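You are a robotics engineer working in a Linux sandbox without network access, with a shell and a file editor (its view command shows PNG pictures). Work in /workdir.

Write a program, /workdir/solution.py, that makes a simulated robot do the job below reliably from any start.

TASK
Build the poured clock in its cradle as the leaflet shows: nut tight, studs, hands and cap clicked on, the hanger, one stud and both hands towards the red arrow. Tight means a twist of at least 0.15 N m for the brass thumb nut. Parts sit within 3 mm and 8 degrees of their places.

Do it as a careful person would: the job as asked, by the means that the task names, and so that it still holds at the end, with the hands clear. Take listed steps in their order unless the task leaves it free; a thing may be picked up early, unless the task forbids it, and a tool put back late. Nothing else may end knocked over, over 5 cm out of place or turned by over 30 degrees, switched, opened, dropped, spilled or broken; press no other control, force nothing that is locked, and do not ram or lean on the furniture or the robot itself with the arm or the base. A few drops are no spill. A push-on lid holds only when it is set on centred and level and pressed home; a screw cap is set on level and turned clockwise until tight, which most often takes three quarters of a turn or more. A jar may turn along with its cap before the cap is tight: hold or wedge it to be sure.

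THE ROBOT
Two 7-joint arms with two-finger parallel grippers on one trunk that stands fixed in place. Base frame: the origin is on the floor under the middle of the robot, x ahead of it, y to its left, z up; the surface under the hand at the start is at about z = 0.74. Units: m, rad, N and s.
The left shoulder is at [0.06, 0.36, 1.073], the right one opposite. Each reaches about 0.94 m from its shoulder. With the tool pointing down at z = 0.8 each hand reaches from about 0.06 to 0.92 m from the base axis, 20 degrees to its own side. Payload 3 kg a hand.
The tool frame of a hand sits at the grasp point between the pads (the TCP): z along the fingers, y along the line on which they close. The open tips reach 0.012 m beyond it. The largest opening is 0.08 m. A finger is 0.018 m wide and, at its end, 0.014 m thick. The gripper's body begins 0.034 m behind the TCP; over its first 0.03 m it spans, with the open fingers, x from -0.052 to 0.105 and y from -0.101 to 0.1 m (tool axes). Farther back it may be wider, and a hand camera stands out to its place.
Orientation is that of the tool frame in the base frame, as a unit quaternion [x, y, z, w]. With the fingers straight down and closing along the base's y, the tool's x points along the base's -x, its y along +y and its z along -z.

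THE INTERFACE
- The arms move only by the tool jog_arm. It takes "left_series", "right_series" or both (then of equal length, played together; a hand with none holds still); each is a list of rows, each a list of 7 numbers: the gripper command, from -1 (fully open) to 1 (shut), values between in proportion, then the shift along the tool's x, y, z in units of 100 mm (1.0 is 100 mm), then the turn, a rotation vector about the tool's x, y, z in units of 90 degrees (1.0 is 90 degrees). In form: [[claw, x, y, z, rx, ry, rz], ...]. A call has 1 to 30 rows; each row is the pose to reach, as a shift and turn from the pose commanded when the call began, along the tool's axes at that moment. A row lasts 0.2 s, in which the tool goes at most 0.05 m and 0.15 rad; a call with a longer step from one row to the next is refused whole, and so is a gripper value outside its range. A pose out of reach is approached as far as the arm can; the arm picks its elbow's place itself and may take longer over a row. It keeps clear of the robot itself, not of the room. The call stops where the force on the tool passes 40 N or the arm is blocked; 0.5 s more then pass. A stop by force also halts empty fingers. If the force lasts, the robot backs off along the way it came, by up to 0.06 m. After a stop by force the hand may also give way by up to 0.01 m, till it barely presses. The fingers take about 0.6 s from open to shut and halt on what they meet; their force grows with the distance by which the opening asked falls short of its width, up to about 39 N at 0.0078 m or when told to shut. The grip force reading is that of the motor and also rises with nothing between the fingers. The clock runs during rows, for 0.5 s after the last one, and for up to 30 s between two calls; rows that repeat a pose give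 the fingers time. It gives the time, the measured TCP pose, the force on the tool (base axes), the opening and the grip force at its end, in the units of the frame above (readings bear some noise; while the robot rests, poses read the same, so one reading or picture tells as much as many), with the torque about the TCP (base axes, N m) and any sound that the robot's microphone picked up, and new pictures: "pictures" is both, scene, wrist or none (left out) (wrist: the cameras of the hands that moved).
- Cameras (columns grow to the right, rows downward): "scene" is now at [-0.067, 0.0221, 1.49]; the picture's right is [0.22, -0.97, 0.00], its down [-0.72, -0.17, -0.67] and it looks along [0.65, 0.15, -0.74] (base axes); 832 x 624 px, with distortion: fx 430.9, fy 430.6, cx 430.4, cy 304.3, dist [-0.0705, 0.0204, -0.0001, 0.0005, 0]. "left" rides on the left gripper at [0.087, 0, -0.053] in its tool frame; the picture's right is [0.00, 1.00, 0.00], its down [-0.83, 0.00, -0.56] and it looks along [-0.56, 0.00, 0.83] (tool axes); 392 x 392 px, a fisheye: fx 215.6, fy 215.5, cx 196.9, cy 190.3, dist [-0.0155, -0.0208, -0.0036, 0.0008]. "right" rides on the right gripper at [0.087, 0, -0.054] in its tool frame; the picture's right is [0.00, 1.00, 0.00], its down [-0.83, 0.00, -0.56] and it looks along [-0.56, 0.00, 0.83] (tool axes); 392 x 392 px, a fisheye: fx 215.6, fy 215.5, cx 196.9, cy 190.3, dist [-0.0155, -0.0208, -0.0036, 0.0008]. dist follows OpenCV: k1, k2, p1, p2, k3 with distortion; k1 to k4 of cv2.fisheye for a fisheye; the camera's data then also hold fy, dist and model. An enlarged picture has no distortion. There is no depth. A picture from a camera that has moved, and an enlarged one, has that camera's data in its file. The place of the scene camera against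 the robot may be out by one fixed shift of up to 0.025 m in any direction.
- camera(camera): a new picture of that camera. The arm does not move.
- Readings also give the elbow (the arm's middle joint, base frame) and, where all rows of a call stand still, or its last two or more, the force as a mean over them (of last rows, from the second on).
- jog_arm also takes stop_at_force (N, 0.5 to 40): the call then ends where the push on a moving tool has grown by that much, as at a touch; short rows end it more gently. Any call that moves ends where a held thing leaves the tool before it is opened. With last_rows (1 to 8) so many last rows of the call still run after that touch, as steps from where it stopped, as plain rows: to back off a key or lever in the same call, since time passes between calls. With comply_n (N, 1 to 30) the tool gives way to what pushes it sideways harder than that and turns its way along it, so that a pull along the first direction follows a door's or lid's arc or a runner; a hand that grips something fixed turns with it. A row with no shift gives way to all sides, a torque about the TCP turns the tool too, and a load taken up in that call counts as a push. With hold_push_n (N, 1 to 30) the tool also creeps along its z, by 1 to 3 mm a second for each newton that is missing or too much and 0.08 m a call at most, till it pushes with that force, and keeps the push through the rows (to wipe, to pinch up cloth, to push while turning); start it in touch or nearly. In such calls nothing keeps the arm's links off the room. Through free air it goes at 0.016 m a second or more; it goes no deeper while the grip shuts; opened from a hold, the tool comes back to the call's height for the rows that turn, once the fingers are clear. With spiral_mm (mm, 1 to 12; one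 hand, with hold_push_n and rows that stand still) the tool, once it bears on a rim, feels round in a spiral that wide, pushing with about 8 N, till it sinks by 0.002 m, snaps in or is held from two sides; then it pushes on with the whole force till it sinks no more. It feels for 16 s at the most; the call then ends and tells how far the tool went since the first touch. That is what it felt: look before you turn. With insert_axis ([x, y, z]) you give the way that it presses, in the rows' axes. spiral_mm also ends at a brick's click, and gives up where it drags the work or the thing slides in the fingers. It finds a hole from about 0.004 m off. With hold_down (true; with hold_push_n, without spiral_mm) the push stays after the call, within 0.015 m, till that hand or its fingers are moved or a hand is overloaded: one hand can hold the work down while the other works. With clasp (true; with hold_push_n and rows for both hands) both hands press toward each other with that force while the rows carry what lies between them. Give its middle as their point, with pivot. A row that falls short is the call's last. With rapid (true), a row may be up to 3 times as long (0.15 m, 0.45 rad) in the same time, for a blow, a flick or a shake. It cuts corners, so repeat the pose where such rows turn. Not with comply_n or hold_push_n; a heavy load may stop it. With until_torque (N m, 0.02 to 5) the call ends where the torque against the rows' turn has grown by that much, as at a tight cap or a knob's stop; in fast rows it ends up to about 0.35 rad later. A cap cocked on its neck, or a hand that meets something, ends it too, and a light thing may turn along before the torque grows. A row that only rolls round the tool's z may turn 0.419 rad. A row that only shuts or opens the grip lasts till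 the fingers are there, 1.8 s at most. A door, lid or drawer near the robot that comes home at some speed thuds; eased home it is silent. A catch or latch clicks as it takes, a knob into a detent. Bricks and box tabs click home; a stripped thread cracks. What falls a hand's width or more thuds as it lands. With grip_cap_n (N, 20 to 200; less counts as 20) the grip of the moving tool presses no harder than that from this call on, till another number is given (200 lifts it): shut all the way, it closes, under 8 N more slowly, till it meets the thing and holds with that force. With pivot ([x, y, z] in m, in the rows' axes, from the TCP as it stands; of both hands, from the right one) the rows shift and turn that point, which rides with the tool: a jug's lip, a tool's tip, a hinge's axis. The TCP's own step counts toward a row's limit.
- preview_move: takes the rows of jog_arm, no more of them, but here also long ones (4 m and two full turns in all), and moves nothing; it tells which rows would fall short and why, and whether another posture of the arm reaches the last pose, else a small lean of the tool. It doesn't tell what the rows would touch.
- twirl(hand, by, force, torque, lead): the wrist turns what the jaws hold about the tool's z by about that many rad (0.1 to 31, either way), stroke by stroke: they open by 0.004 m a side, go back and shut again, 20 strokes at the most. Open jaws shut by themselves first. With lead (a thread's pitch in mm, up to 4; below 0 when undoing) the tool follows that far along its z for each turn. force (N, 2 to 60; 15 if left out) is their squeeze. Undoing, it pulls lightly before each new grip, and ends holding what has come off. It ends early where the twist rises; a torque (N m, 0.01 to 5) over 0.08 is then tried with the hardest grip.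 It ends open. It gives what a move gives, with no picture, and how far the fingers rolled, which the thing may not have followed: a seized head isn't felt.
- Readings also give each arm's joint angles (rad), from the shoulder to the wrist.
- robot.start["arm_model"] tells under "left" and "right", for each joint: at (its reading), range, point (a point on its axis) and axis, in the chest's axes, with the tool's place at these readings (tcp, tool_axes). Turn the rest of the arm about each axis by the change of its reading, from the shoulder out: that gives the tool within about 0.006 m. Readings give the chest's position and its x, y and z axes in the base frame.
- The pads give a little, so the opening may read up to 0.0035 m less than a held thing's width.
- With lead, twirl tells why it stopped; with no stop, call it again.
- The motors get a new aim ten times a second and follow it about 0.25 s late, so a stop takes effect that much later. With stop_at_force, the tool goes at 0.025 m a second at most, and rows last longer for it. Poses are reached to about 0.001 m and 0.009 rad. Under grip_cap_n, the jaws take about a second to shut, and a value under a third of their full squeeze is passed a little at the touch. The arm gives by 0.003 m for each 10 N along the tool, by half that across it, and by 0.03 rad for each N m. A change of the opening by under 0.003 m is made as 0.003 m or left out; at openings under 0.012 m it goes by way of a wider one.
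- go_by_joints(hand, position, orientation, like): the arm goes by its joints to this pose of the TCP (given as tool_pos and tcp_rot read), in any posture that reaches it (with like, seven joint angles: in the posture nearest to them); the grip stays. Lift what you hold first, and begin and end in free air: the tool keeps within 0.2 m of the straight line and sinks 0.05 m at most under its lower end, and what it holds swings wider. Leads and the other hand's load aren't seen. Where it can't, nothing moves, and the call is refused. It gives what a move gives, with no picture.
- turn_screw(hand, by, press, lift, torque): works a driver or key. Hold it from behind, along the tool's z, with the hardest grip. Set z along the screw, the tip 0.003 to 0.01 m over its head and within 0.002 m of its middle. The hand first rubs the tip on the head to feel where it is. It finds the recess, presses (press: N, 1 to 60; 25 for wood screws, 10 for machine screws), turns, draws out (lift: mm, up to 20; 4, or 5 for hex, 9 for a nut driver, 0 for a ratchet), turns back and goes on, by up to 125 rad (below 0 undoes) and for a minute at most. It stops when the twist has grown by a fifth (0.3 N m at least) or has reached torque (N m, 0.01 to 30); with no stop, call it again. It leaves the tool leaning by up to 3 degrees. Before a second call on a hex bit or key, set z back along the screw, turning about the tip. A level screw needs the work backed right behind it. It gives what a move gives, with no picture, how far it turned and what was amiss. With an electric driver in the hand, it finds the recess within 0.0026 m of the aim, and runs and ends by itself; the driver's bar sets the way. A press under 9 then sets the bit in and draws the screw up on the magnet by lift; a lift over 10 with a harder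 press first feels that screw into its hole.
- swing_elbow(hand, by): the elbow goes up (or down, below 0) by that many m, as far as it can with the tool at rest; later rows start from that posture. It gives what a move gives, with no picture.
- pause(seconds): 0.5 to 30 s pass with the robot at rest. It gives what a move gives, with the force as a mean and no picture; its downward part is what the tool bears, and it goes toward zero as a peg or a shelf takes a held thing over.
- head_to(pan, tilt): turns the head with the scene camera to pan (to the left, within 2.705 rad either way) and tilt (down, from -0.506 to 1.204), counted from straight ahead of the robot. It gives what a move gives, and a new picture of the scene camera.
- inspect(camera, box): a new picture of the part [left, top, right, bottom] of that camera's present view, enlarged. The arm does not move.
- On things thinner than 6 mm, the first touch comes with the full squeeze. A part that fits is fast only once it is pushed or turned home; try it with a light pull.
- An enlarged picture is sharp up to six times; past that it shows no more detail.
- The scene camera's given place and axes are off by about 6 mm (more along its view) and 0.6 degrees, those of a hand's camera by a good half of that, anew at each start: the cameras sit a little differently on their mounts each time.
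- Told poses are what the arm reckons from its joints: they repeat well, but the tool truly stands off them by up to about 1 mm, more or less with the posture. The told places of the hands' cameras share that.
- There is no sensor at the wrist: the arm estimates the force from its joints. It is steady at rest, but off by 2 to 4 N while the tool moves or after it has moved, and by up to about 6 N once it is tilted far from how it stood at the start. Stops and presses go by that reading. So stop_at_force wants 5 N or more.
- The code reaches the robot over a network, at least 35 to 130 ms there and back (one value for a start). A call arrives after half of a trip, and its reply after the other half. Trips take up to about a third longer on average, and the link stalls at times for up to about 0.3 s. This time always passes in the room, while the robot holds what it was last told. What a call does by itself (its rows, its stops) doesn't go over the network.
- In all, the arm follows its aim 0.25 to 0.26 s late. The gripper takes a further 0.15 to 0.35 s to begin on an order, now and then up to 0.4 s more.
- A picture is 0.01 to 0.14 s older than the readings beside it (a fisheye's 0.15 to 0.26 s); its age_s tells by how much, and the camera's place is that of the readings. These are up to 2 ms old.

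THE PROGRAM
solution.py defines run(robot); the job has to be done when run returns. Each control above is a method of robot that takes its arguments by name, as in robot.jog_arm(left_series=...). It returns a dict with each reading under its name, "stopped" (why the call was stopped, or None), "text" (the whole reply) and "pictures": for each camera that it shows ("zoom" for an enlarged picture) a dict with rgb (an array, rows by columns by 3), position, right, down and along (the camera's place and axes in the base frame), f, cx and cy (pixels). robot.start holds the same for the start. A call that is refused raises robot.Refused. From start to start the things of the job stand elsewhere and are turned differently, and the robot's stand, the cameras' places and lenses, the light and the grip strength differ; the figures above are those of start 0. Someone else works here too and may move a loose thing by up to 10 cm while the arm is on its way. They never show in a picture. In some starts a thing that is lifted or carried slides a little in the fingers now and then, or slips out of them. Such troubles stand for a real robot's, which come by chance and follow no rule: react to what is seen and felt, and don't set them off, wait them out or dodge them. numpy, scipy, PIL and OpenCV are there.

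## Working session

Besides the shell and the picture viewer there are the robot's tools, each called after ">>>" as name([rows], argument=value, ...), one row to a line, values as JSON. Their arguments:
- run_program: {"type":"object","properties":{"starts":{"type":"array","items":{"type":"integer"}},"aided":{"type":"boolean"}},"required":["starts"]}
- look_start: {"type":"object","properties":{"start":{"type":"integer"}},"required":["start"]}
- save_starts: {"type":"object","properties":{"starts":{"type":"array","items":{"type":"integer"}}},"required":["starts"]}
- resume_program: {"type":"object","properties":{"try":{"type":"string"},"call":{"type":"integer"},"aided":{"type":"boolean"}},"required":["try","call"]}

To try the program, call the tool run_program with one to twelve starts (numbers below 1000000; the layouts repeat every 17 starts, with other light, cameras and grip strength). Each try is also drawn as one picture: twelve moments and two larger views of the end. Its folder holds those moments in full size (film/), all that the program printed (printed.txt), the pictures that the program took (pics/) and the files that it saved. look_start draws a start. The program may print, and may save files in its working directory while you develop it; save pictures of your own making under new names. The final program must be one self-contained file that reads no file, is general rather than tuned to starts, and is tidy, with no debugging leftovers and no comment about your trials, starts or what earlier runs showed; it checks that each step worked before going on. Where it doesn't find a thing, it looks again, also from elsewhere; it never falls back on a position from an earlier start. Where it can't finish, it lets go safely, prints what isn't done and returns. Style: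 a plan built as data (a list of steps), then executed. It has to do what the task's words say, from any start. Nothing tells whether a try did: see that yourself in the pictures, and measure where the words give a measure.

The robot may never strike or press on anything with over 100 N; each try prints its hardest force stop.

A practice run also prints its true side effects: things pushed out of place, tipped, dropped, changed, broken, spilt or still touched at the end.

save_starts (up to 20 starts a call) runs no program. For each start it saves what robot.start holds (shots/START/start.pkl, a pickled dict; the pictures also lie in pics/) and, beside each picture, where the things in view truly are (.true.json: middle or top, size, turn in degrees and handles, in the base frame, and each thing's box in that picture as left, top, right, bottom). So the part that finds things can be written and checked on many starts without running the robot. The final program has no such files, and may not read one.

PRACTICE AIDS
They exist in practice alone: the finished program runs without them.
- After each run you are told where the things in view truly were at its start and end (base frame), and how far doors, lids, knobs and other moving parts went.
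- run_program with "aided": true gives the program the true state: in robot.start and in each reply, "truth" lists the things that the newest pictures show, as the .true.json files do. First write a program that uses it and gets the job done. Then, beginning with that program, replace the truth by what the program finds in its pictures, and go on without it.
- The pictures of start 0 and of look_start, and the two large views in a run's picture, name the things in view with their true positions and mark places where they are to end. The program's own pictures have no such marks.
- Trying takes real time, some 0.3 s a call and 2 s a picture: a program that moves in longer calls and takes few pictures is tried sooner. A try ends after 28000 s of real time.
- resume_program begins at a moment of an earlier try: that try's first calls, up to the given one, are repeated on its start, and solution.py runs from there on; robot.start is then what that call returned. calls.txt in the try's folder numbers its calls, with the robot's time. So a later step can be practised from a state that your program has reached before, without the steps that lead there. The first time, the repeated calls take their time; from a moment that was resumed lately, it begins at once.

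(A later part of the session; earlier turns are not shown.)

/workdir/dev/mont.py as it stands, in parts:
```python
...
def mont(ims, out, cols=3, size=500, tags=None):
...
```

View /tmp/m.png

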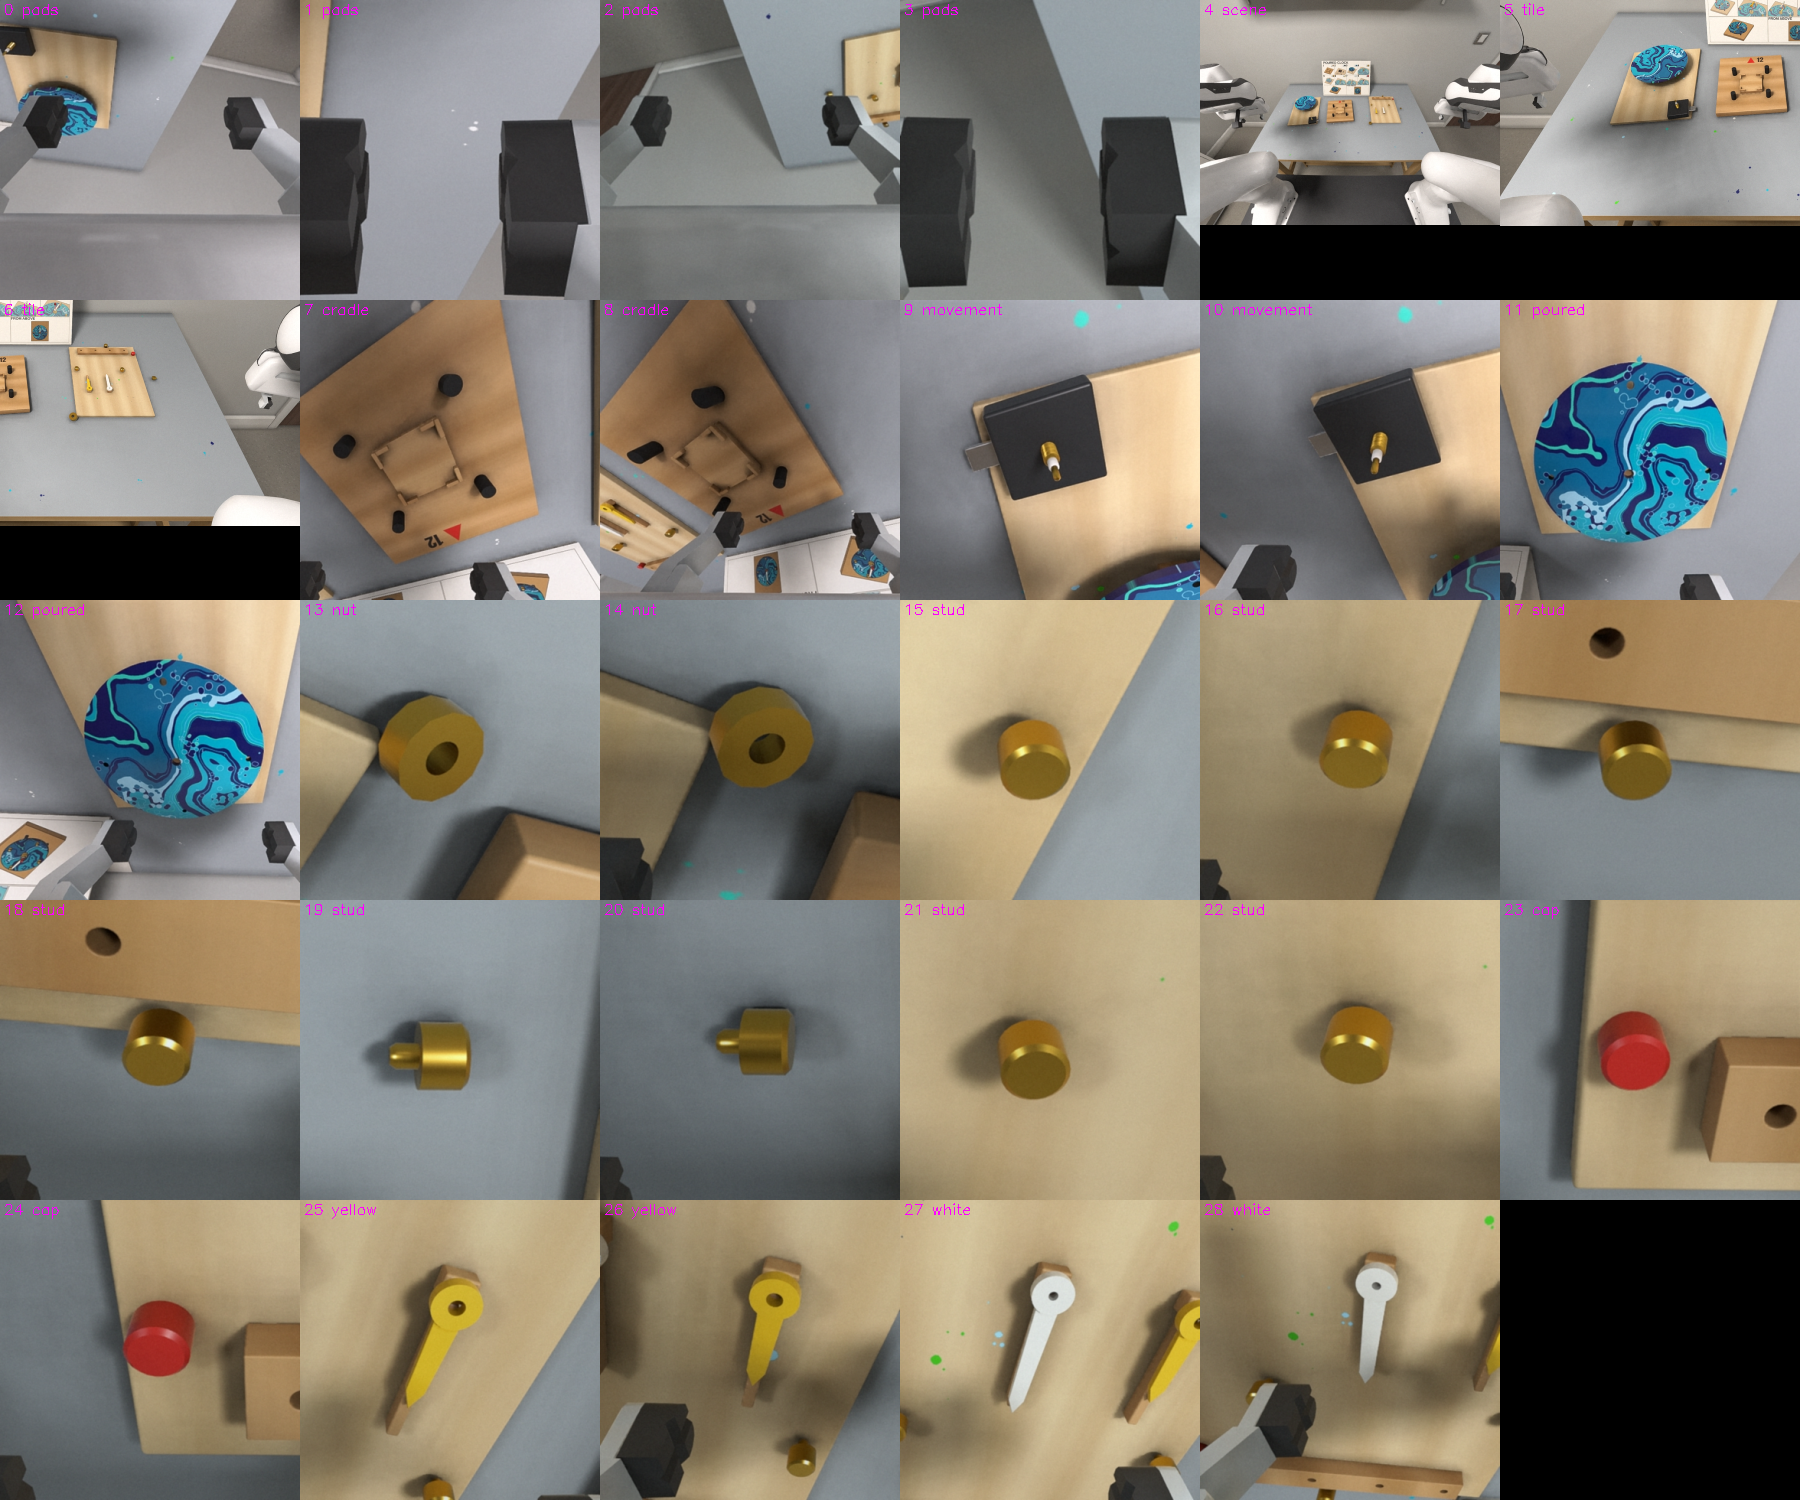

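>>> run_program(starts=[18,19,20,21,22,23,24,25,26,27,29,32], aided=true)

```text
start 18: the program ran to its end; ended at 85 s after 61 calls; force stops 0; side effects: none; picture: runs/026_start18/film.png
truly, at the start (base frame, m): clock cradle middle [0.645, 0.154, 0.763], turned -64.0 degrees; black clock movement middle [0.381, 0.334, 0.764], turned 19.0 degrees; poured clock face middle [0.728, 0.45, 0.782], turned -90.0 degrees; brass thumb nut middle [0.571, -0.244, 0.753], turned 12.0 degrees; brass hour stud middle [0.72, -0.219, 0.756], turned -16.0 degrees; brass hour stud middle [0.617, -0.249, 0.756], turned 145.0 degrees; brass hour stud middle [0.74, -0.298, 0.746], turned 28.0 degrees; short yellow hand middle [0.634, -0.081, 0.759], turned -92.0 degrees; long white hand middle [0.641, -0.142, 0.759], turned -92.0 degrees; clock face board middle [0.678, 0.45, 0.759], turned -90.0 degrees; clock hand board middle [0.669, -0.148, 0.749], turned -92.0 degrees
truly, at the end (base frame, m): clock cradle middle [0.645, 0.154, 0.763], turned -64.0 degrees; black clock movement middle [0.381, 0.334, 0.764], turned 19.0 degrees; poured clock face middle [0.728, 0.45, 0.782], turned -90.0 degrees; brass thumb nut middle [0.571, -0.244, 0.753], turned 12.0 degrees; brass hour stud middle [0.72, -0.219, 0.756], turned -16.0 degrees; brass hour stud middle [0.697, -0.051, 0.756], turned 0.0 degrees; brass hour stud middle [0.617, -0.249, 0.756], turned 145.0 degrees; brass hour stud middle [0.74, -0.298, 0.746], turned 28.0 degrees; short yellow hand middle [0.634, -0.081, 0.759], turned -92.0 degrees; long white hand middle [0.641, -0.142, 0.759], turned -92.0 degrees; clock hand board middle [0.669, -0.148, 0.749], turned -92.0 degrees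; clock leaflet middle [0.941, 0.169, 0.873], turned -90.0 degrees; clock face board middle [0.678, 0.45, 0.759], turned -90.0 degrees

start 19: the program ran to its end; ended at 84 s after 61 calls; force stops 0; side effects: none; picture: runs/026_start19/film.png
truly, at the start (base frame, m): clock cradle middle [0.724, 0.07, 0.763], turned -105.0 degrees; black clock movement middle [0.605, 0.279, 0.773], turned 64.0 degrees; poured clock face middle [0.76, 0.345, 0.782], turned -85.0 degrees; brass thumb nut middle [0.632, -0.375, 0.75], turned -14.0 degrees; brass hour stud middle [0.74, -0.202, 0.756], turned 3.0 degrees; brass hour stud middle [0.803, -0.28, 0.756], turned -124.0 degrees; brass hour stud middle [0.815, -0.148, 0.756], turned -149.0 degrees; short yellow hand middle [0.675, -0.189, 0.759], turned -86.0 degrees; long white hand middle [0.689, -0.248, 0.759], turned -86.0 degrees; red centre cap middle [0.806, -0.34, 0.753], turned -164.0 degrees; clock face board middle [0.71, 0.341, 0.759], turned -85.0 degrees; clock hand board middle [0.718, -0.251, 0.749], turned -86.0 degrees; clock leaflet middle [0.993, 0.05, 0.873], turned -90.0 degrees
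truly, at the end (base frame, m): clock cradle middle [0.724, 0.07, 0.763], turned -105.0 degrees; black clock movement middle [0.605, 0.279, 0.773], turned 64.0 degrees; poured clock face middle [0.76, 0.345, 0.782], turned -85.0 degrees; brass thumb nut middle [0.632, -0.375, 0.75], turned -14.0 degrees; brass hour stud middle [0.74, -0.202, 0.756], turned 3.0 degrees; brass hour stud middle [0.803, -0.28, 0.756], turned -124.0 degrees; brass hour stud middle [0.815, -0.148, 0.756], turned -149.0 degrees; short yellow hand middle [0.675, -0.189, 0.759], turned -86.0 degrees; long white hand middle [0.689, -0.248, 0.759], turned -86.0 degrees; red centre cap middle [0.806, -0.34, 0.753], turned -164.0 degrees; clock hand board middle [0.718, -0.251, 0.749], turned -86.0 degrees; clock leaflet middle [0.993, 0.05, 0.873], turned -90.0 degrees

start 20: the program ran to its end; ended at 82 s after 61 calls; force stops 0; side effects: none; picture: runs/026_start20/film.png
truly, at the start (base frame, m): clock cradle middle [0.678, 0.0, 0.763], turned -90.0 degrees; black clock movement middle [0.503, 0.188, 0.769], turned 115.0 degrees; poured clock face middle [0.728, 0.3, 0.782], turned -90.0 degrees; brass thumb nut middle [0.567, -0.256, 0.753], turned 158.0 degrees; brass hour stud middle [0.761, -0.282, 0.756], turned -11.0 degrees; brass hour stud middle [0.815, -0.265, 0.756], turned -17.0 degrees; brass hour stud middle [0.695, -0.299, 0.756], turned 93.0 degrees; brass hour stud middle [0.683, -0.199, 0.756], turned -173.0 degrees; short yellow hand middle [0.633, -0.233, 0.759], turned -98.0 degrees; long white hand middle [0.634, -0.294, 0.759], turned -98.0 degrees; red centre cap middle [0.734, -0.32, 0.753], turned -162.0 degrees; clock face board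 middle [0.678, 0.3, 0.759], turned -90.0 degrees; clock hand board middle [0.662, -0.303, 0.749], turned -98.0 degrees; clock leaflet middle [0.947, 0.016, 0.873], turned -89.0 degrees
truly, at the end (base frame, m): clock cradle middle [0.678, 0.0, 0.763], turned -90.0 degrees; black clock movement middle [0.503, 0.188, 0.769], turned 115.0 degrees; poured clock face middle [0.728, 0.3, 0.782], turned -90.0 degrees; brass thumb nut middle [0.567, -0.256, 0.753], turned 158.0 degrees; brass hour stud middle [0.761, -0.282, 0.756], turned -11.0 degrees; brass hour stud middle [0.815, -0.265, 0.756], turned -17.0 degrees; brass hour stud middle [0.695, -0.299, 0.756], turned 93.0 degrees; brass hour stud middle [0.683, -0.199, 0.756], turned -173.0 degrees; short yellow hand middle [0.633, -0.233, 0.759], turned -98.0 degrees; long white hand middle [0.634, -0.294, 0.759], turned -98.0 degrees; red centre cap middle [0.734, -0.32, 0.753], turned -162.0 degrees; clock hand board middle [0.662, -0.303, 0.749], turned -98.0 degrees; clock leaflet middle [0.947, 0.016, 0.873], turned -89.0 degrees

start 21: the program ran to its end; ended at 88 s after 61 calls; force stops 0; side effects: none; picture: runs/026_start21/film.png
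truly, at the start (base frame, m): clock cradle middle [0.694, 0.037, 0.763], turned 104.0 degrees; black clock movement middle [0.513, 0.298, 0.773], turned 48.0 degrees; poured clock face middle [0.676, 0.332, 0.782], turned -97.0 degrees; brass thumb nut middle [0.397, -0.166, 0.744], turned -25.0 degrees; brass hour stud middle [0.739, -0.278, 0.756], turned 111.0 degrees; brass hour stud middle [0.671, -0.357, 0.756], turned -138.0 degrees; brass hour stud middle [0.711, -0.239, 0.756], turned 102.0 degrees; short yellow hand middle [0.64, -0.185, 0.759], turned -90.0 degrees; long white hand middle [0.649, -0.245, 0.759], turned -90.0 degrees; red centre cap middle [0.686, -0.169, 0.753], turned -86.0 degrees; clock hand board middle [0.678, -0.25, 0.749], turned -90.0 degrees; clock face board middle [0.626, 0.337, 0.759], turned -97.0 degrees
truly, at the end (base frame, m): clock cradle middle [0.694, 0.037, 0.763], turned 104.0 degrees; black clock movement middle [0.513, 0.298, 0.773], turned 48.0 degrees; poured clock face middle [0.676, 0.332, 0.782], turned -97.0 degrees; brass thumb nut middle [0.397, -0.166, 0.744], turned -25.0 degrees; brass hour stud middle [0.739, -0.278, 0.756], turned 111.0 degrees; brass hour stud middle [0.671, -0.357, 0.756], turned -138.0 degrees; brass hour stud middle [0.824, -0.305, 0.756], turned 127.0 degrees; brass hour stud middle [0.711, -0.239, 0.756], turned 102.0 degrees; short yellow hand middle [0.64, -0.185, 0.759], turned -90.0 degrees; long white hand middle [0.649, -0.245, 0.759], turned -90.0 degrees; red centre cap middle [0.686, -0.169, 0.753], turned -86.0 degrees; clock hand board middle [0.678, -0.25, 0.749], turned -90.0 degrees; clock leaflet middle [0.947, 0.043, 0.873], turned -90.0 degrees; clock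 face board middle [0.626, 0.337, 0.759], turned -97.0 degrees

start 22: the program ran to its end; ended at 84 s after 61 calls; force stops 0; side effects: none; picture: runs/026_start22/film.png
truly, at the start (base frame, m): clock cradle middle [0.747, 0.002, 0.763], turned 0.0 degrees; black clock movement middle [0.568, 0.279, 0.772], turned -101.0 degrees; poured clock face middle [0.774, 0.276, 0.782], turned -89.0 degrees; brass thumb nut middle [0.564, -0.25, 0.749], turned 13.0 degrees; brass hour stud middle [0.8, -0.332, 0.756], turned -164.0 degrees; brass hour stud middle [0.782, -0.253, 0.756], turned 176.0 degrees; brass hour stud middle [0.666, -0.212, 0.756], turned -35.0 degrees; brass hour stud middle [0.791, -0.406, 0.756], turned -45.0 degrees; short yellow hand middle [0.686, -0.243, 0.759], turned -92.0 degrees; long white hand middle [0.693, -0.303, 0.759], turned -92.0 degrees; red centre cap middle [0.826, -0.176, 0.744], turned -116.0 degrees; clock hand board middle [0.721, -0.309, 0.749], turned -92.0 degrees; clock face board middle [0.724, 0.274, 0.759], turned -89.0 degrees
truly, at the end (base frame, m): clock cradle middle [0.747, 0.002, 0.763], turned 0.0 degrees; black clock movement middle [0.568, 0.279, 0.772], turned -101.0 degrees; poured clock face middle [0.774, 0.276, 0.782], turned -89.0 degrees; brass thumb nut middle [0.564, -0.25, 0.749], turned 13.0 degrees; brass hour stud middle [0.8, -0.332, 0.756], turned -164.0 degrees; brass hour stud middle [0.782, -0.253, 0.756], turned 176.0 degrees; brass hour stud middle [0.666, -0.212, 0.756], turned -35.0 degrees; brass hour stud middle [0.791, -0.406, 0.756], turned -45.0 degrees; short yellow hand middle [0.686, -0.243, 0.759], turned -92.0 degrees; long white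 hand middle [0.693, -0.303, 0.759], turned -92.0 degrees; red centre cap middle [0.826, -0.176, 0.744], turned -116.0 degrees; clock hand board middle [0.721, -0.309, 0.749], turned -92.0 degrees; clock leaflet middle [0.997, 0.01, 0.873], turned -90.0 degrees

start 23: the program ran to its end; ended at 86 s after 61 calls; force stops 0; side effects: none; picture: runs/026_start23/film.png
truly, at the start (base frame, m): clock cradle middle [0.686, -0.07, 0.763], turned 90.0 degrees; black clock movement middle [0.539, 0.274, 0.773], turned 166.0 degrees; poured clock face middle [0.7, 0.333, 0.782], turned -100.0 degrees; brass thumb nut middle [0.395, -0.247, 0.744], turned -66.0 degrees; brass hour stud middle [0.842, -0.361, 0.746], turned 92.0 degrees; brass hour stud middle [0.738, -0.201, 0.756], turned -161.0 degrees; brass hour stud middle [0.752, -0.285, 0.756], turned 69.0 degrees; short yellow hand middle [0.64, -0.235, 0.759], turned -90.0 degrees; long white hand middle [0.649, -0.295, 0.759], turned -90.0 degrees; red centre cap middle [0.724, -0.281, 0.753], turned -14.0 degrees; clock face board middle [0.651, 0.342, 0.759], turned -100.0 degrees; clock hand board middle [0.678, -0.3, 0.749], turned -90.0 degrees
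truly, at the end (base frame, m): clock cradle middle [0.686, -0.07, 0.763], turned 90.0 degrees; black clock movement middle [0.539, 0.274, 0.773], turned 166.0 degrees; poured clock face middle [0.7, 0.333, 0.782], turned -100.0 degrees; brass thumb nut middle [0.395, -0.247, 0.744], turned -66.0 degrees; brass hour stud middle [0.842, -0.361, 0.746], turned 92.0 degrees; brass hour stud middle [0.738, -0.201, 0.756], turned -161.0 degrees; brass hour stud middle [0.752, -0.285, 0.756], turned 69.0 degrees; brass hour stud middle [0.785, -0.42, 0.747], turned -42.0 degrees; short yellow hand middle [0.64, -0.235, 0.759], turned -90.0 degrees; long white hand middle [0.649, -0.295, 0.759], turned -90.0 degrees; red centre cap middle [0.724, -0.281, 0.753], turned -14.0 degrees; clock hand board middle [0.678, -0.3, 0.749], turned -90.0 degrees; clock leaflet middle [0.95, 0.008, 0.873], turned -90.0 degrees; clock face board middle [0.651, 0.342, 0.759], turned -100.0 degrees

start 24: the program ran to its end; ended at 86 s after 61 calls; force stops 0; side effects: none; picture: runs/026_start24/film.png
truly, at the start (base frame, m): clock cradle middle [0.641, 0.084, 0.763], turned -114.0 degrees; black clock movement middle [0.35, 0.275, 0.764], turned 46.0 degrees; poured clock face middle [0.728, 0.35, 0.782], turned -90.0 degrees; brass thumb nut middle [0.545, -0.333, 0.753], turned 19.0 degrees; brass hour stud middle [0.719, -0.198, 0.756], turned 24.0 degrees; brass hour stud middle [0.757, -0.333, 0.756], turned 119.0 degrees; brass hour stud middle [0.645, -0.149, 0.756], turned -38.0 degrees; brass hour stud middle [0.789, -0.35, 0.756], turned 89.0 degrees; short yellow hand middle [0.637, -0.178, 0.759], turned -92.0 degrees; long white hand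 middle [0.645, -0.238, 0.759], turned -92.0 degrees; red centre cap middle [0.634, -0.287, 0.753], turned 179.0 degrees; clock hand board middle [0.673, -0.244, 0.749], turned -92.0 degrees; clock face board middle [0.678, 0.35, 0.759], turned -90.0 degrees
truly, at the end (base frame, m): clock cradle middle [0.563, 0.097, 0.763], turned -111.0 degrees; black clock movement middle [0.35, 0.275, 0.764], turned 46.0 degrees; poured clock face middle [0.728, 0.35, 0.782], turned -90.0 degrees; brass thumb nut middle [0.545, -0.333, 0.753], turned 19.0 degrees; brass hour stud middle [0.719, -0.198, 0.756], turned 24.0 degrees; brass hour stud middle [0.757, -0.333, 0.756], turned 119.0 degrees; brass hour stud middle [0.645, -0.149, 0.756], turned -38.0 degrees; brass hour stud middle [0.789, -0.35, 0.756], turned 89.0 degrees; short yellow hand middle [0.637, -0.178, 0.759], turned -92.0 degrees; long white hand middle [0.645, -0.238, 0.759], turned -92.0 degrees; red centre cap middle [0.634, -0.287, 0.753], turned 179.0 degrees; clock hand board middle [0.673, -0.244, 0.749], turned -92.0 degrees; clock leaflet middle [0.949, 0.057, 0.873], turned -90.0 degrees

start 25: the program ran to its end; ended at 82 s after 62 calls; force stops 0; side effects: none; picture: runs/026_start25/film.png
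truly, at the start (base frame, m): clock cradle middle [0.756, 0.108, 0.763], turned -14.0 degrees; black clock movement middle [0.503, 0.332, 0.768], turned 131.0 degrees; poured clock face middle [0.745, 0.414, 0.782], turned -96.0 degrees; brass thumb nut middle [0.592, -0.136, 0.753], turned -121.0 degrees; brass hour stud middle [0.701, -0.089, 0.756], turned -61.0 degrees; brass hour stud middle [0.781, -0.284, 0.756], turned 47.0 degrees; short yellow hand middle [0.681, -0.124, 0.759], turned -89.0 degrees; long white hand middle [0.691, -0.184, 0.759], turned -89.0 degrees; clock face board middle [0.695, 0.42, 0.759], turned -96.0 degrees; clock hand board middle [0.72, -0.189, 0.749], turned -89.0 degrees
truly, at the end (base frame, m): clock cradle middle [0.756, 0.108, 0.763], turned -14.0 degrees; black clock movement middle [0.503, 0.332, 0.768], turned 131.0 degrees; poured clock face middle [0.745, 0.414, 0.782], turned -96.0 degrees; brass thumb nut middle [0.592, -0.136, 0.753], turned -121.0 degrees; brass hour stud middle [0.701, -0.089, 0.756], turned -61.0 degrees; brass hour stud middle [0.863, -0.103, 0.756], turned -124.0 degrees; brass hour stud middle [0.781, -0.284, 0.756], turned 47.0 degrees; brass hour stud middle [0.898, -0.134, 0.747], turned 165.0 degrees; short yellow hand middle [0.681, -0.124, 0.759], turned -89.0 degrees; long white hand middle [0.691, -0.184, 0.759], turned -89.0 degrees; red centre cap middle [0.752, -0.148, 0.753], turned 152.0 degrees; clock hand board middle [0.72, -0.189, 0.749], turned -89.0 degrees; clock leaflet middle [0.993, 0.1, 0.873], turned -90.0 degrees

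start 26: the program ran to its end; ended at 81 s after 61 calls; force stops 0; side effects: none; picture: runs/026_start26/film.png
truly, at the start (base frame, m): clock cradle middle [0.697, -0.054, 0.763], turned 77.0 degrees; black clock movement middle [0.53, 0.182, 0.773], turned 7.0 degrees; poured clock face middle [0.728, 0.262, 0.782], turned -89.0 degrees; brass thumb nut middle [0.527, -0.252, 0.753], turned -3.0 degrees; brass hour stud middle [0.692, -0.357, 0.756], turned -123.0 degrees; brass hour stud middle [0.738, -0.37, 0.756], turned 172.0 degrees; brass hour stud middle [0.684, -0.323, 0.756], turned 32.0 degrees; short yellow hand middle [0.627, -0.297, 0.759], turned -93.0 degrees; long white hand middle [0.633, -0.357, 0.759], turned -93.0 degrees; red centre cap middle [0.745, -0.337, 0.753], turned -70.0 degrees; clock face board middle [0.678, 0.261, 0.759], turned -89.0 degrees; clock hand board middle [0.661, -0.364, 0.749], turned -93.0 degrees
truly, at the end (base frame, m): clock cradle middle [0.697, -0.054, 0.763], turned 77.0 degrees; black clock movement middle [0.53, 0.182, 0.773], turned 7.0 degrees; poured clock face middle [0.728, 0.262, 0.782], turned -89.0 degrees; brass thumb nut middle [0.527, -0.252, 0.753], turned -3.0 degrees; brass hour stud middle [0.692, -0.357, 0.756], turned -123.0 degrees; brass hour stud middle [0.738, -0.37, 0.756], turned 172.0 degrees; brass hour stud middle [0.684, -0.323, 0.756], turned 32.0 degrees; short yellow hand middle [0.627, -0.297, 0.759], turned -93.0 degrees; long white hand middle [0.633, -0.357, 0.759], turned -93.0 degrees; red centre cap middle [0.745, -0.337, 0.753], turned -70.0 degrees; clock hand board middle [0.661, -0.364, 0.749], turned -93.0 degrees; clock leaflet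 middle [0.95, -0.053, 0.873], turned -89.0 degrees

start 27: the program ran to its end; ended at 83 s after 62 calls; force stops 0; side effects: none; picture: runs/026_start27/film.png
truly, at the start (base frame, m): clock cradle middle [0.638, 0.122, 0.763], turned -5.0 degrees; black clock movement middle [0.562, 0.411, 0.77], turned 97.0 degrees; poured clock face middle [0.781, 0.493, 0.782], turned -91.0 degrees; brass thumb nut middle [0.529, -0.141, 0.753], turned -79.0 degrees; brass hour stud middle [0.62, -0.19, 0.756], turned -174.0 degrees; brass hour stud middle [0.7, -0.062, 0.756], turned -64.0 degrees; short yellow hand middle [0.64, -0.085, 0.759], turned -90.0 degrees; long white hand middle [0.649, -0.145, 0.759], turned -90.0 degrees; red centre cap middle [0.712, -0.209, 0.753], turned -26.0 degrees; clock hand board middle [0.678, -0.15, 0.749], turned -90.0 degrees
truly, at the end (base frame, m): clock cradle middle [0.638, 0.122, 0.763], turned -5.0 degrees; black clock movement middle [0.562, 0.411, 0.77], turned 97.0 degrees; poured clock face middle [0.781, 0.493, 0.782], turned -91.0 degrees; brass thumb nut middle [0.529, -0.141, 0.753], turned -79.0 degrees; brass hour stud middle [0.62, -0.19, 0.756], turned -174.0 degrees; brass hour stud middle [0.7, -0.062, 0.756], turned -64.0 degrees; brass hour stud middle [0.745, -0.128, 0.756], turned 147.0 degrees; short yellow hand middle [0.64, -0.085, 0.759], turned -90.0 degrees; long white hand middle [0.649, -0.145, 0.759], turned -90.0 degrees; red centre cap middle [0.712, -0.209, 0.753], turned -26.0 degrees; clock hand board middle [0.678, -0.15, 0.749], turned -90.0 degrees; clock leaflet middle [0.943, 0.15, 0.873], turned -90.0 degrees

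start 29: the program ran to its end; ended at 84 s after 62 calls; force stops 0; side effects: none; picture: runs/026_start29/film.png
truly, at the start (base frame, m): clock cradle middle [0.728, 0.0, 0.763], turned -90.0 degrees; black clock movement middle [0.472, 0.232, 0.768], turned 122.0 degrees; poured clock face middle [0.727, 0.294, 0.782], turned -102.0 degrees; brass thumb nut middle [0.548, -0.191, 0.744], turned -34.0 degrees; brass hour stud middle [0.786, -0.294, 0.756], turned -70.0 degrees; brass hour stud middle [0.799, -0.254, 0.756], turned 16.0 degrees; brass hour stud middle [0.886, -0.368, 0.747], turned 159.0 degrees; brass hour stud middle [0.791, -0.182, 0.747], turned -144.0 degrees; short yellow hand middle [0.69, -0.235, 0.759], turned -90.0 degrees; long white hand middle [0.699, -0.295, 0.759], turned -90.0 degrees; red centre cap middle [0.796, -0.214, 0.753], turned -63.0 degrees; clock face board middle [0.679, 0.304, 0.759], turned -102.0 degrees; clock hand board middle [0.728, -0.3, 0.749], turned -90.0 degrees
truly, at the end (base frame, m): clock cradle middle [0.728, 0.0, 0.763], turned -90.0 degrees; black clock movement middle [0.472, 0.232, 0.768], turned 122.0 degrees; poured clock face middle [0.727, 0.294, 0.782], turned -102.0 degrees; brass thumb nut middle [0.548, -0.191, 0.744], turned -34.0 degrees; brass hour stud middle [0.786, -0.294, 0.756], turned -70.0 degrees; brass hour stud middle [0.799, -0.254, 0.756], turned 16.0 degrees; brass hour stud middle [0.886, -0.368, 0.747], turned 159.0 degrees; brass hour stud middle [0.791, -0.182, 0.747], turned -144.0 degrees; short yellow hand middle [0.69, -0.235, 0.759], turned -90.0 degrees; long white hand middle [0.699, -0.295, 0.759], turned -90.0 degrees; red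 centre cap middle [0.796, -0.214, 0.753], turned -63.0 degrees; clock hand board middle [0.728, -0.3, 0.749], turned -90.0 degrees; clock leaflet middle [0.993, 0.0, 0.873], turned -90.0 degrees

start 32: the program ran to its end; ended at 85 s after 62 calls; force stops 0; side effects: none; picture: runs/026_start32/film.png
truly, at the start (base frame, m): clock cradle middle [0.741, -0.081, 0.763], turned 160.0 degrees; black clock movement middle [0.621, 0.129, 0.773], turned -173.0 degrees; poured clock face middle [0.766, 0.26, 0.782], turned -82.0 degrees; brass thumb nut middle [0.684, -0.314, 0.753], turned -167.0 degrees; brass hour stud middle [0.813, -0.486, 0.747], turned -30.0 degrees; brass hour stud middle [0.867, -0.398, 0.756], turned 32.0 degrees; brass hour stud middle [0.759, -0.397, 0.756], turned -141.0 degrees; brass hour stud middle [0.794, -0.426, 0.756], turned -117.0 degrees; short yellow hand middle [0.74, -0.285, 0.759], turned -90.0 degrees; long white hand middle [0.749, -0.345, 0.759], turned -90.0 degrees; red centre cap middle [0.805, -0.302, 0.753], turned -47.0 degrees; clock face board middle [0.716, 0.254, 0.759], turned -82.0 degrees; clock hand board middle [0.778, -0.35, 0.749], turned -90.0 degrees; clock leaflet middle [1.041, -0.073, 0.873], turned -90.0 degrees
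truly, at the end (base frame, m): clock cradle middle [0.741, -0.081, 0.763], turned 160.0 degrees; black clock movement middle [0.621, 0.129, 0.773], turned -173.0 degrees; poured clock face middle [0.766, 0.26, 0.782], turned -82.0 degrees; brass thumb nut middle [0.684, -0.314, 0.753], turned -167.0 degrees; brass hour stud middle [0.813, -0.486, 0.747], turned -30.0 degrees; brass hour stud middle [0.867, -0.398, 0.756], turned 32.0 degrees; brass hour stud middle [0.759, -0.397, 0.756], turned -141.0 degrees; brass hour stud middle [0.794, -0.426, 0.756], turned -117.0 degrees; short yellow hand middle [0.74, -0.285, 0.759], turned -90.0 degrees; long white hand middle [0.749, -0.345, 0.759], turned -90.0 degrees; red centre cap middle [0.805, -0.302, 0.753], turned -47.0 degrees; clock hand board middle [0.778, -0.35, 0.749], turned -90.0 degrees; clock leaflet middle [1.041, -0.073, 0.873], turned -90.0 degrees
```

```bash
cd /workdir/dev; cat > data.py <<'EOF'
import pickle, glob, re
RUNS=sorted(glob.glob('/workdir/runs/025_*')+glob.glob('/workdir/runs/026_*'),key=lambda s:int(s.split('start')[1]))
def load(r): return pickle.load(open(r+'/pics.pkl','rb'))
def num(r): return int(r.split('start')[1])
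EOF
python3 -c "
from data import *; from mont import mont
ims=[];tags=[]
for r in RUNS:
    P=load(r); ims.append(P[6]['rgb'][:400,0:640]); tags.append(num(r))
import numpy as np,cv2
W=np.zeros((400*4,640*4,3),np.uint8)
for i,im in enumerate(ims):
    im=np.ascontiguousarray(im); cv2.putText(im,str(tags[i]),(3,24),0,0.8,(255,0,255),2); W[i//4*400:i//4*400+400,i%4*640:i%4*640+640]=im
cv2.imwrite('/tmp/m.png',cv2.resize(W,None,fx=0.78,fy=0.78,interpolation=cv2.INTER_AREA)[...,::-1])
"; grep -c TROUBLE ../runs/026*/log.txt; grep -h TROUBLE ../runs/026*/log.txt | cut -c1-200
```

```text
../runs/026_start18/log.txt:0
../runs/026_start19/log.txt:0
../runs/026_start20/log.txt:0
../runs/026_start21/log.txt:0
../runs/026_start22/log.txt:0
../runs/026_start23/log.txt:0
../runs/026_start24/log.txt:0
../runs/026_start25/log.txt:0
../runs/026_start26/log.txt:0
../runs/026_start27/log.txt:0
../runs/026_start29/log.txt:0
../runs/026_start32/log.txt:0
```

View /tmp/m.png

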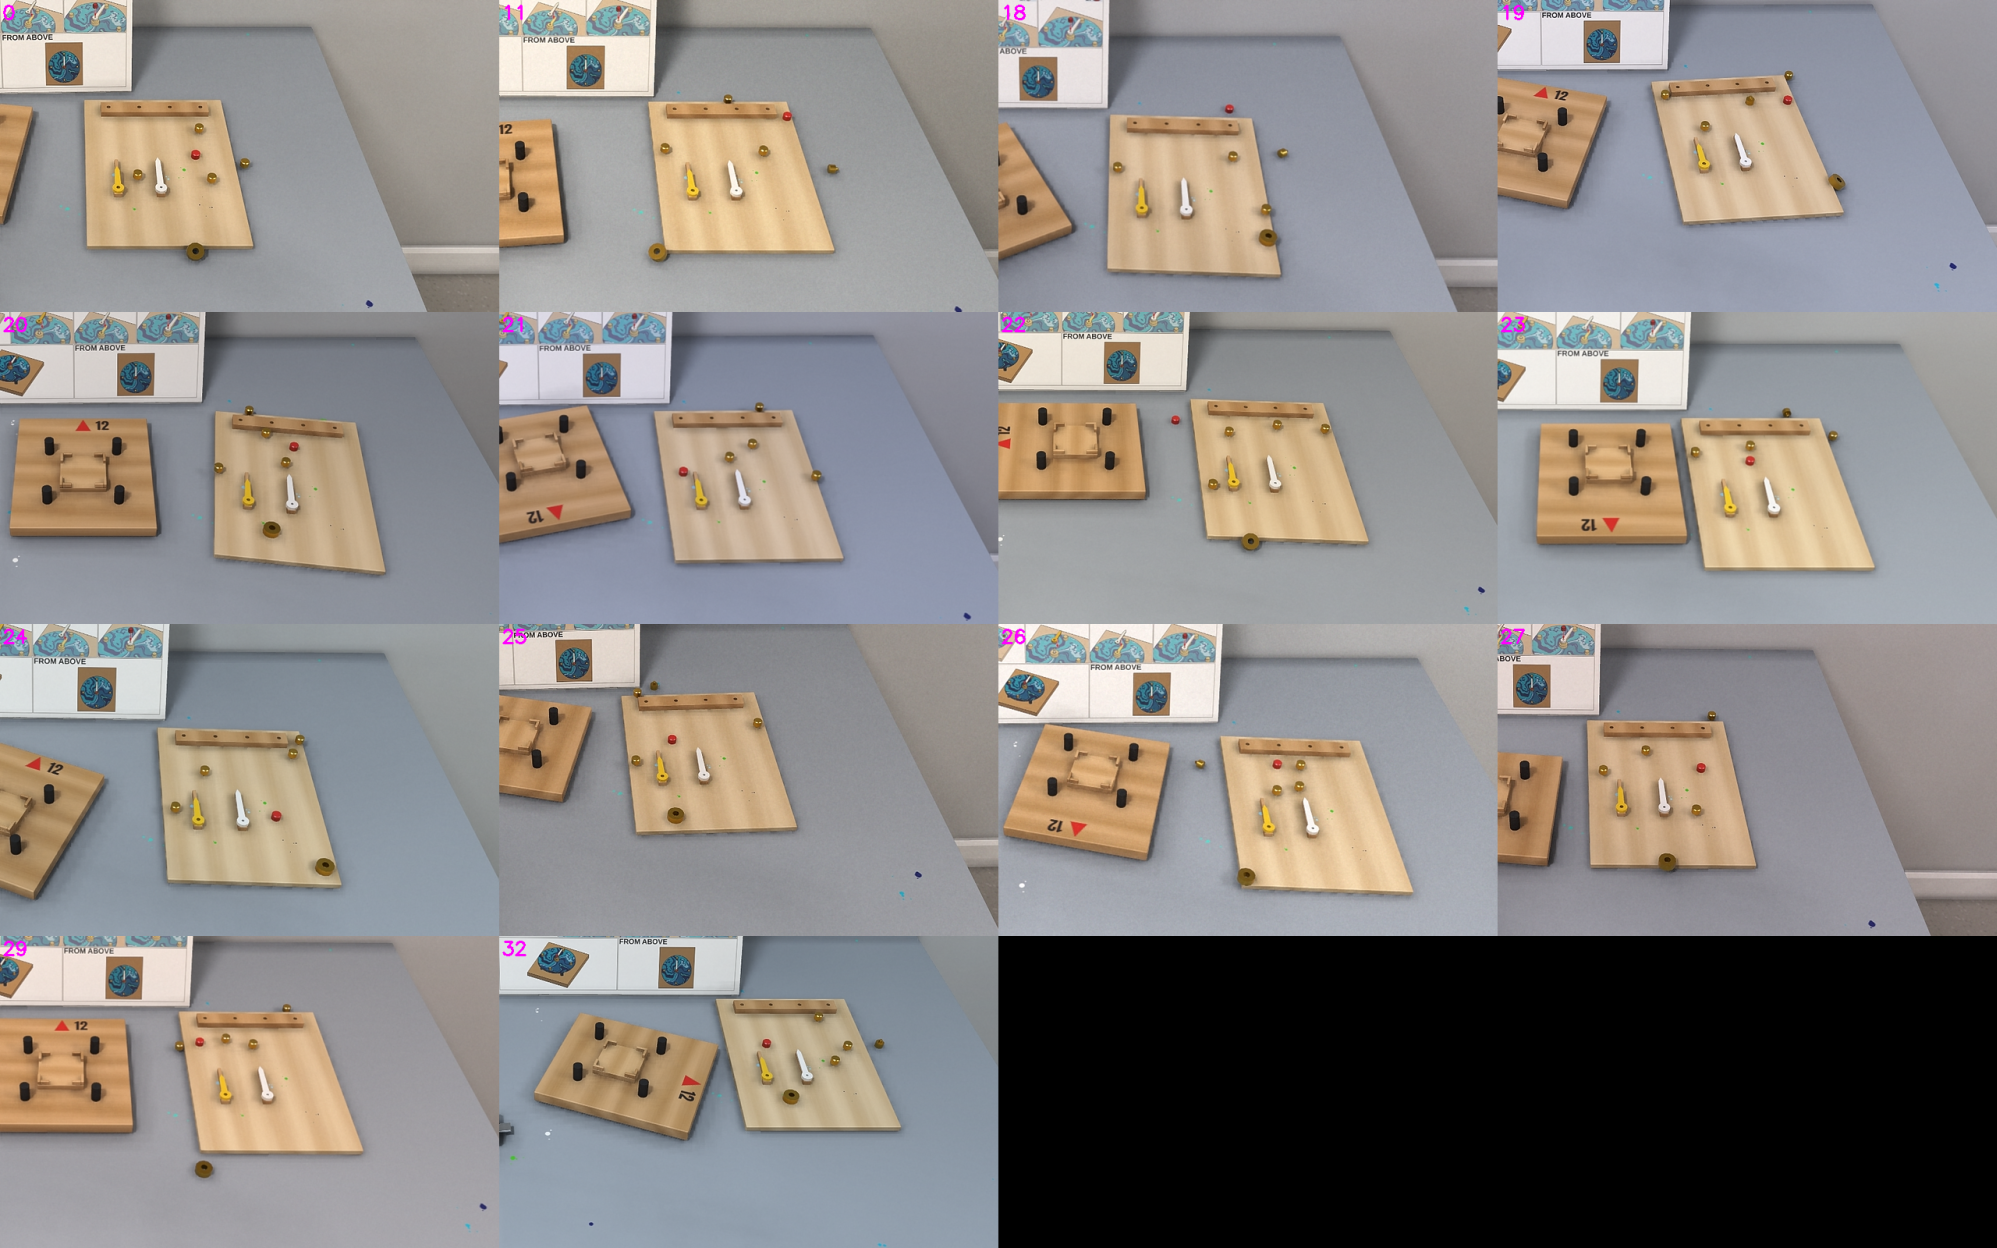

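```bash
cd /workdir/dev; python3 -c "
from data import *; from mont import mont
ims=[];tags=[]
for r in RUNS:
    P=load(r); ims.append(P[5]['rgb'][:400,192:]); tags.append(num(r))
import numpy as np,cv2
W=np.zeros((400*4,640*4,3),np.uint8)
for i,im in enumerate(ims):
    im=np.ascontiguousarray(im); cv2.putText(im,str(tags[i]),(3,24),0,0.8,(255,0,255),2); W[i//4*400:i//4*400+400,i%4*640:i%4*640+640]=im
cv2.imwrite('/tmp/m.png',cv2.resize(W,None,fx=0.7,fy=0.7,interpolation=cv2.INTER_AREA)[...,::-1])
"
```

```text
(no output)
```

View /tmp/m.png

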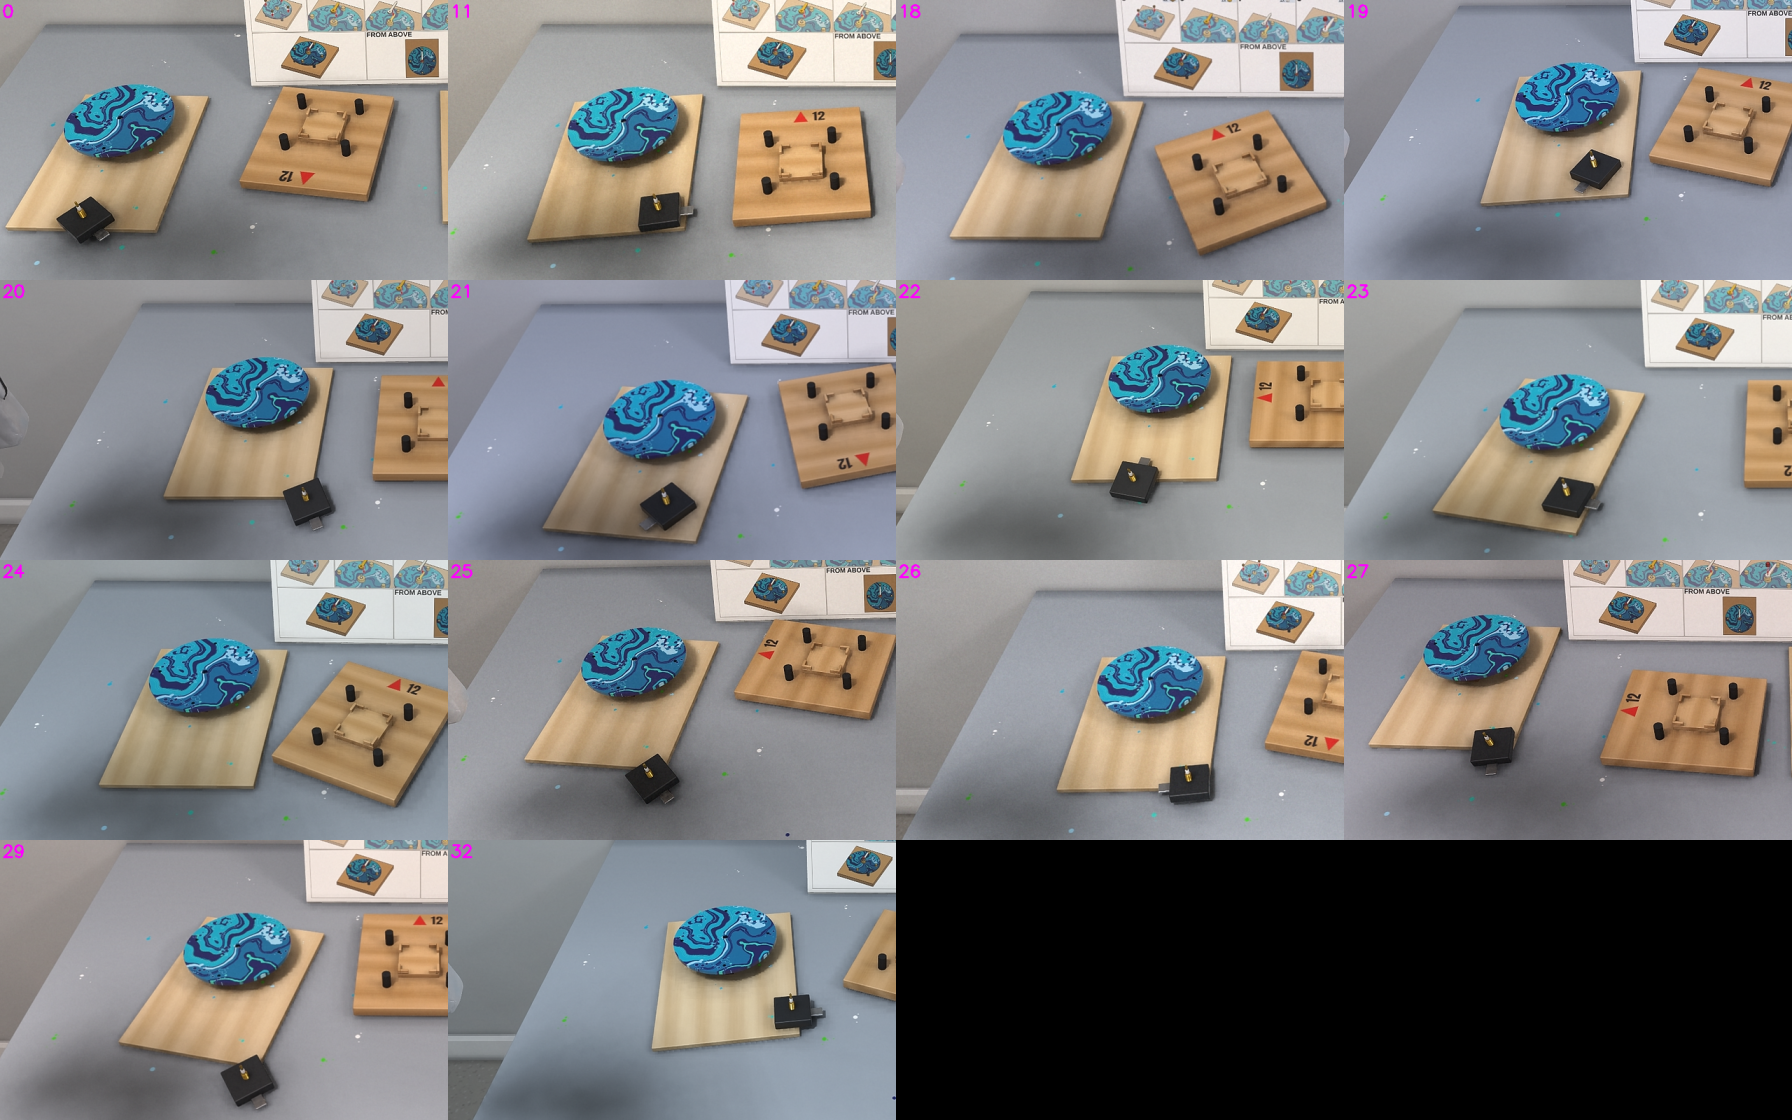

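```bash
cd /workdir/dev; python3 -c "
from data import *; from mont import mont
ims=[];tags=[]
for r in RUNS[2:8]:
    P=load(r)
    for k in (2,3): ims.append(P[k]['rgb']); tags.append(f'{num(r)} {P[k][\"w\"]}')
mont(ims,'/tmp/m.png',4,450,tags)
"
```

```text
(no output)
```

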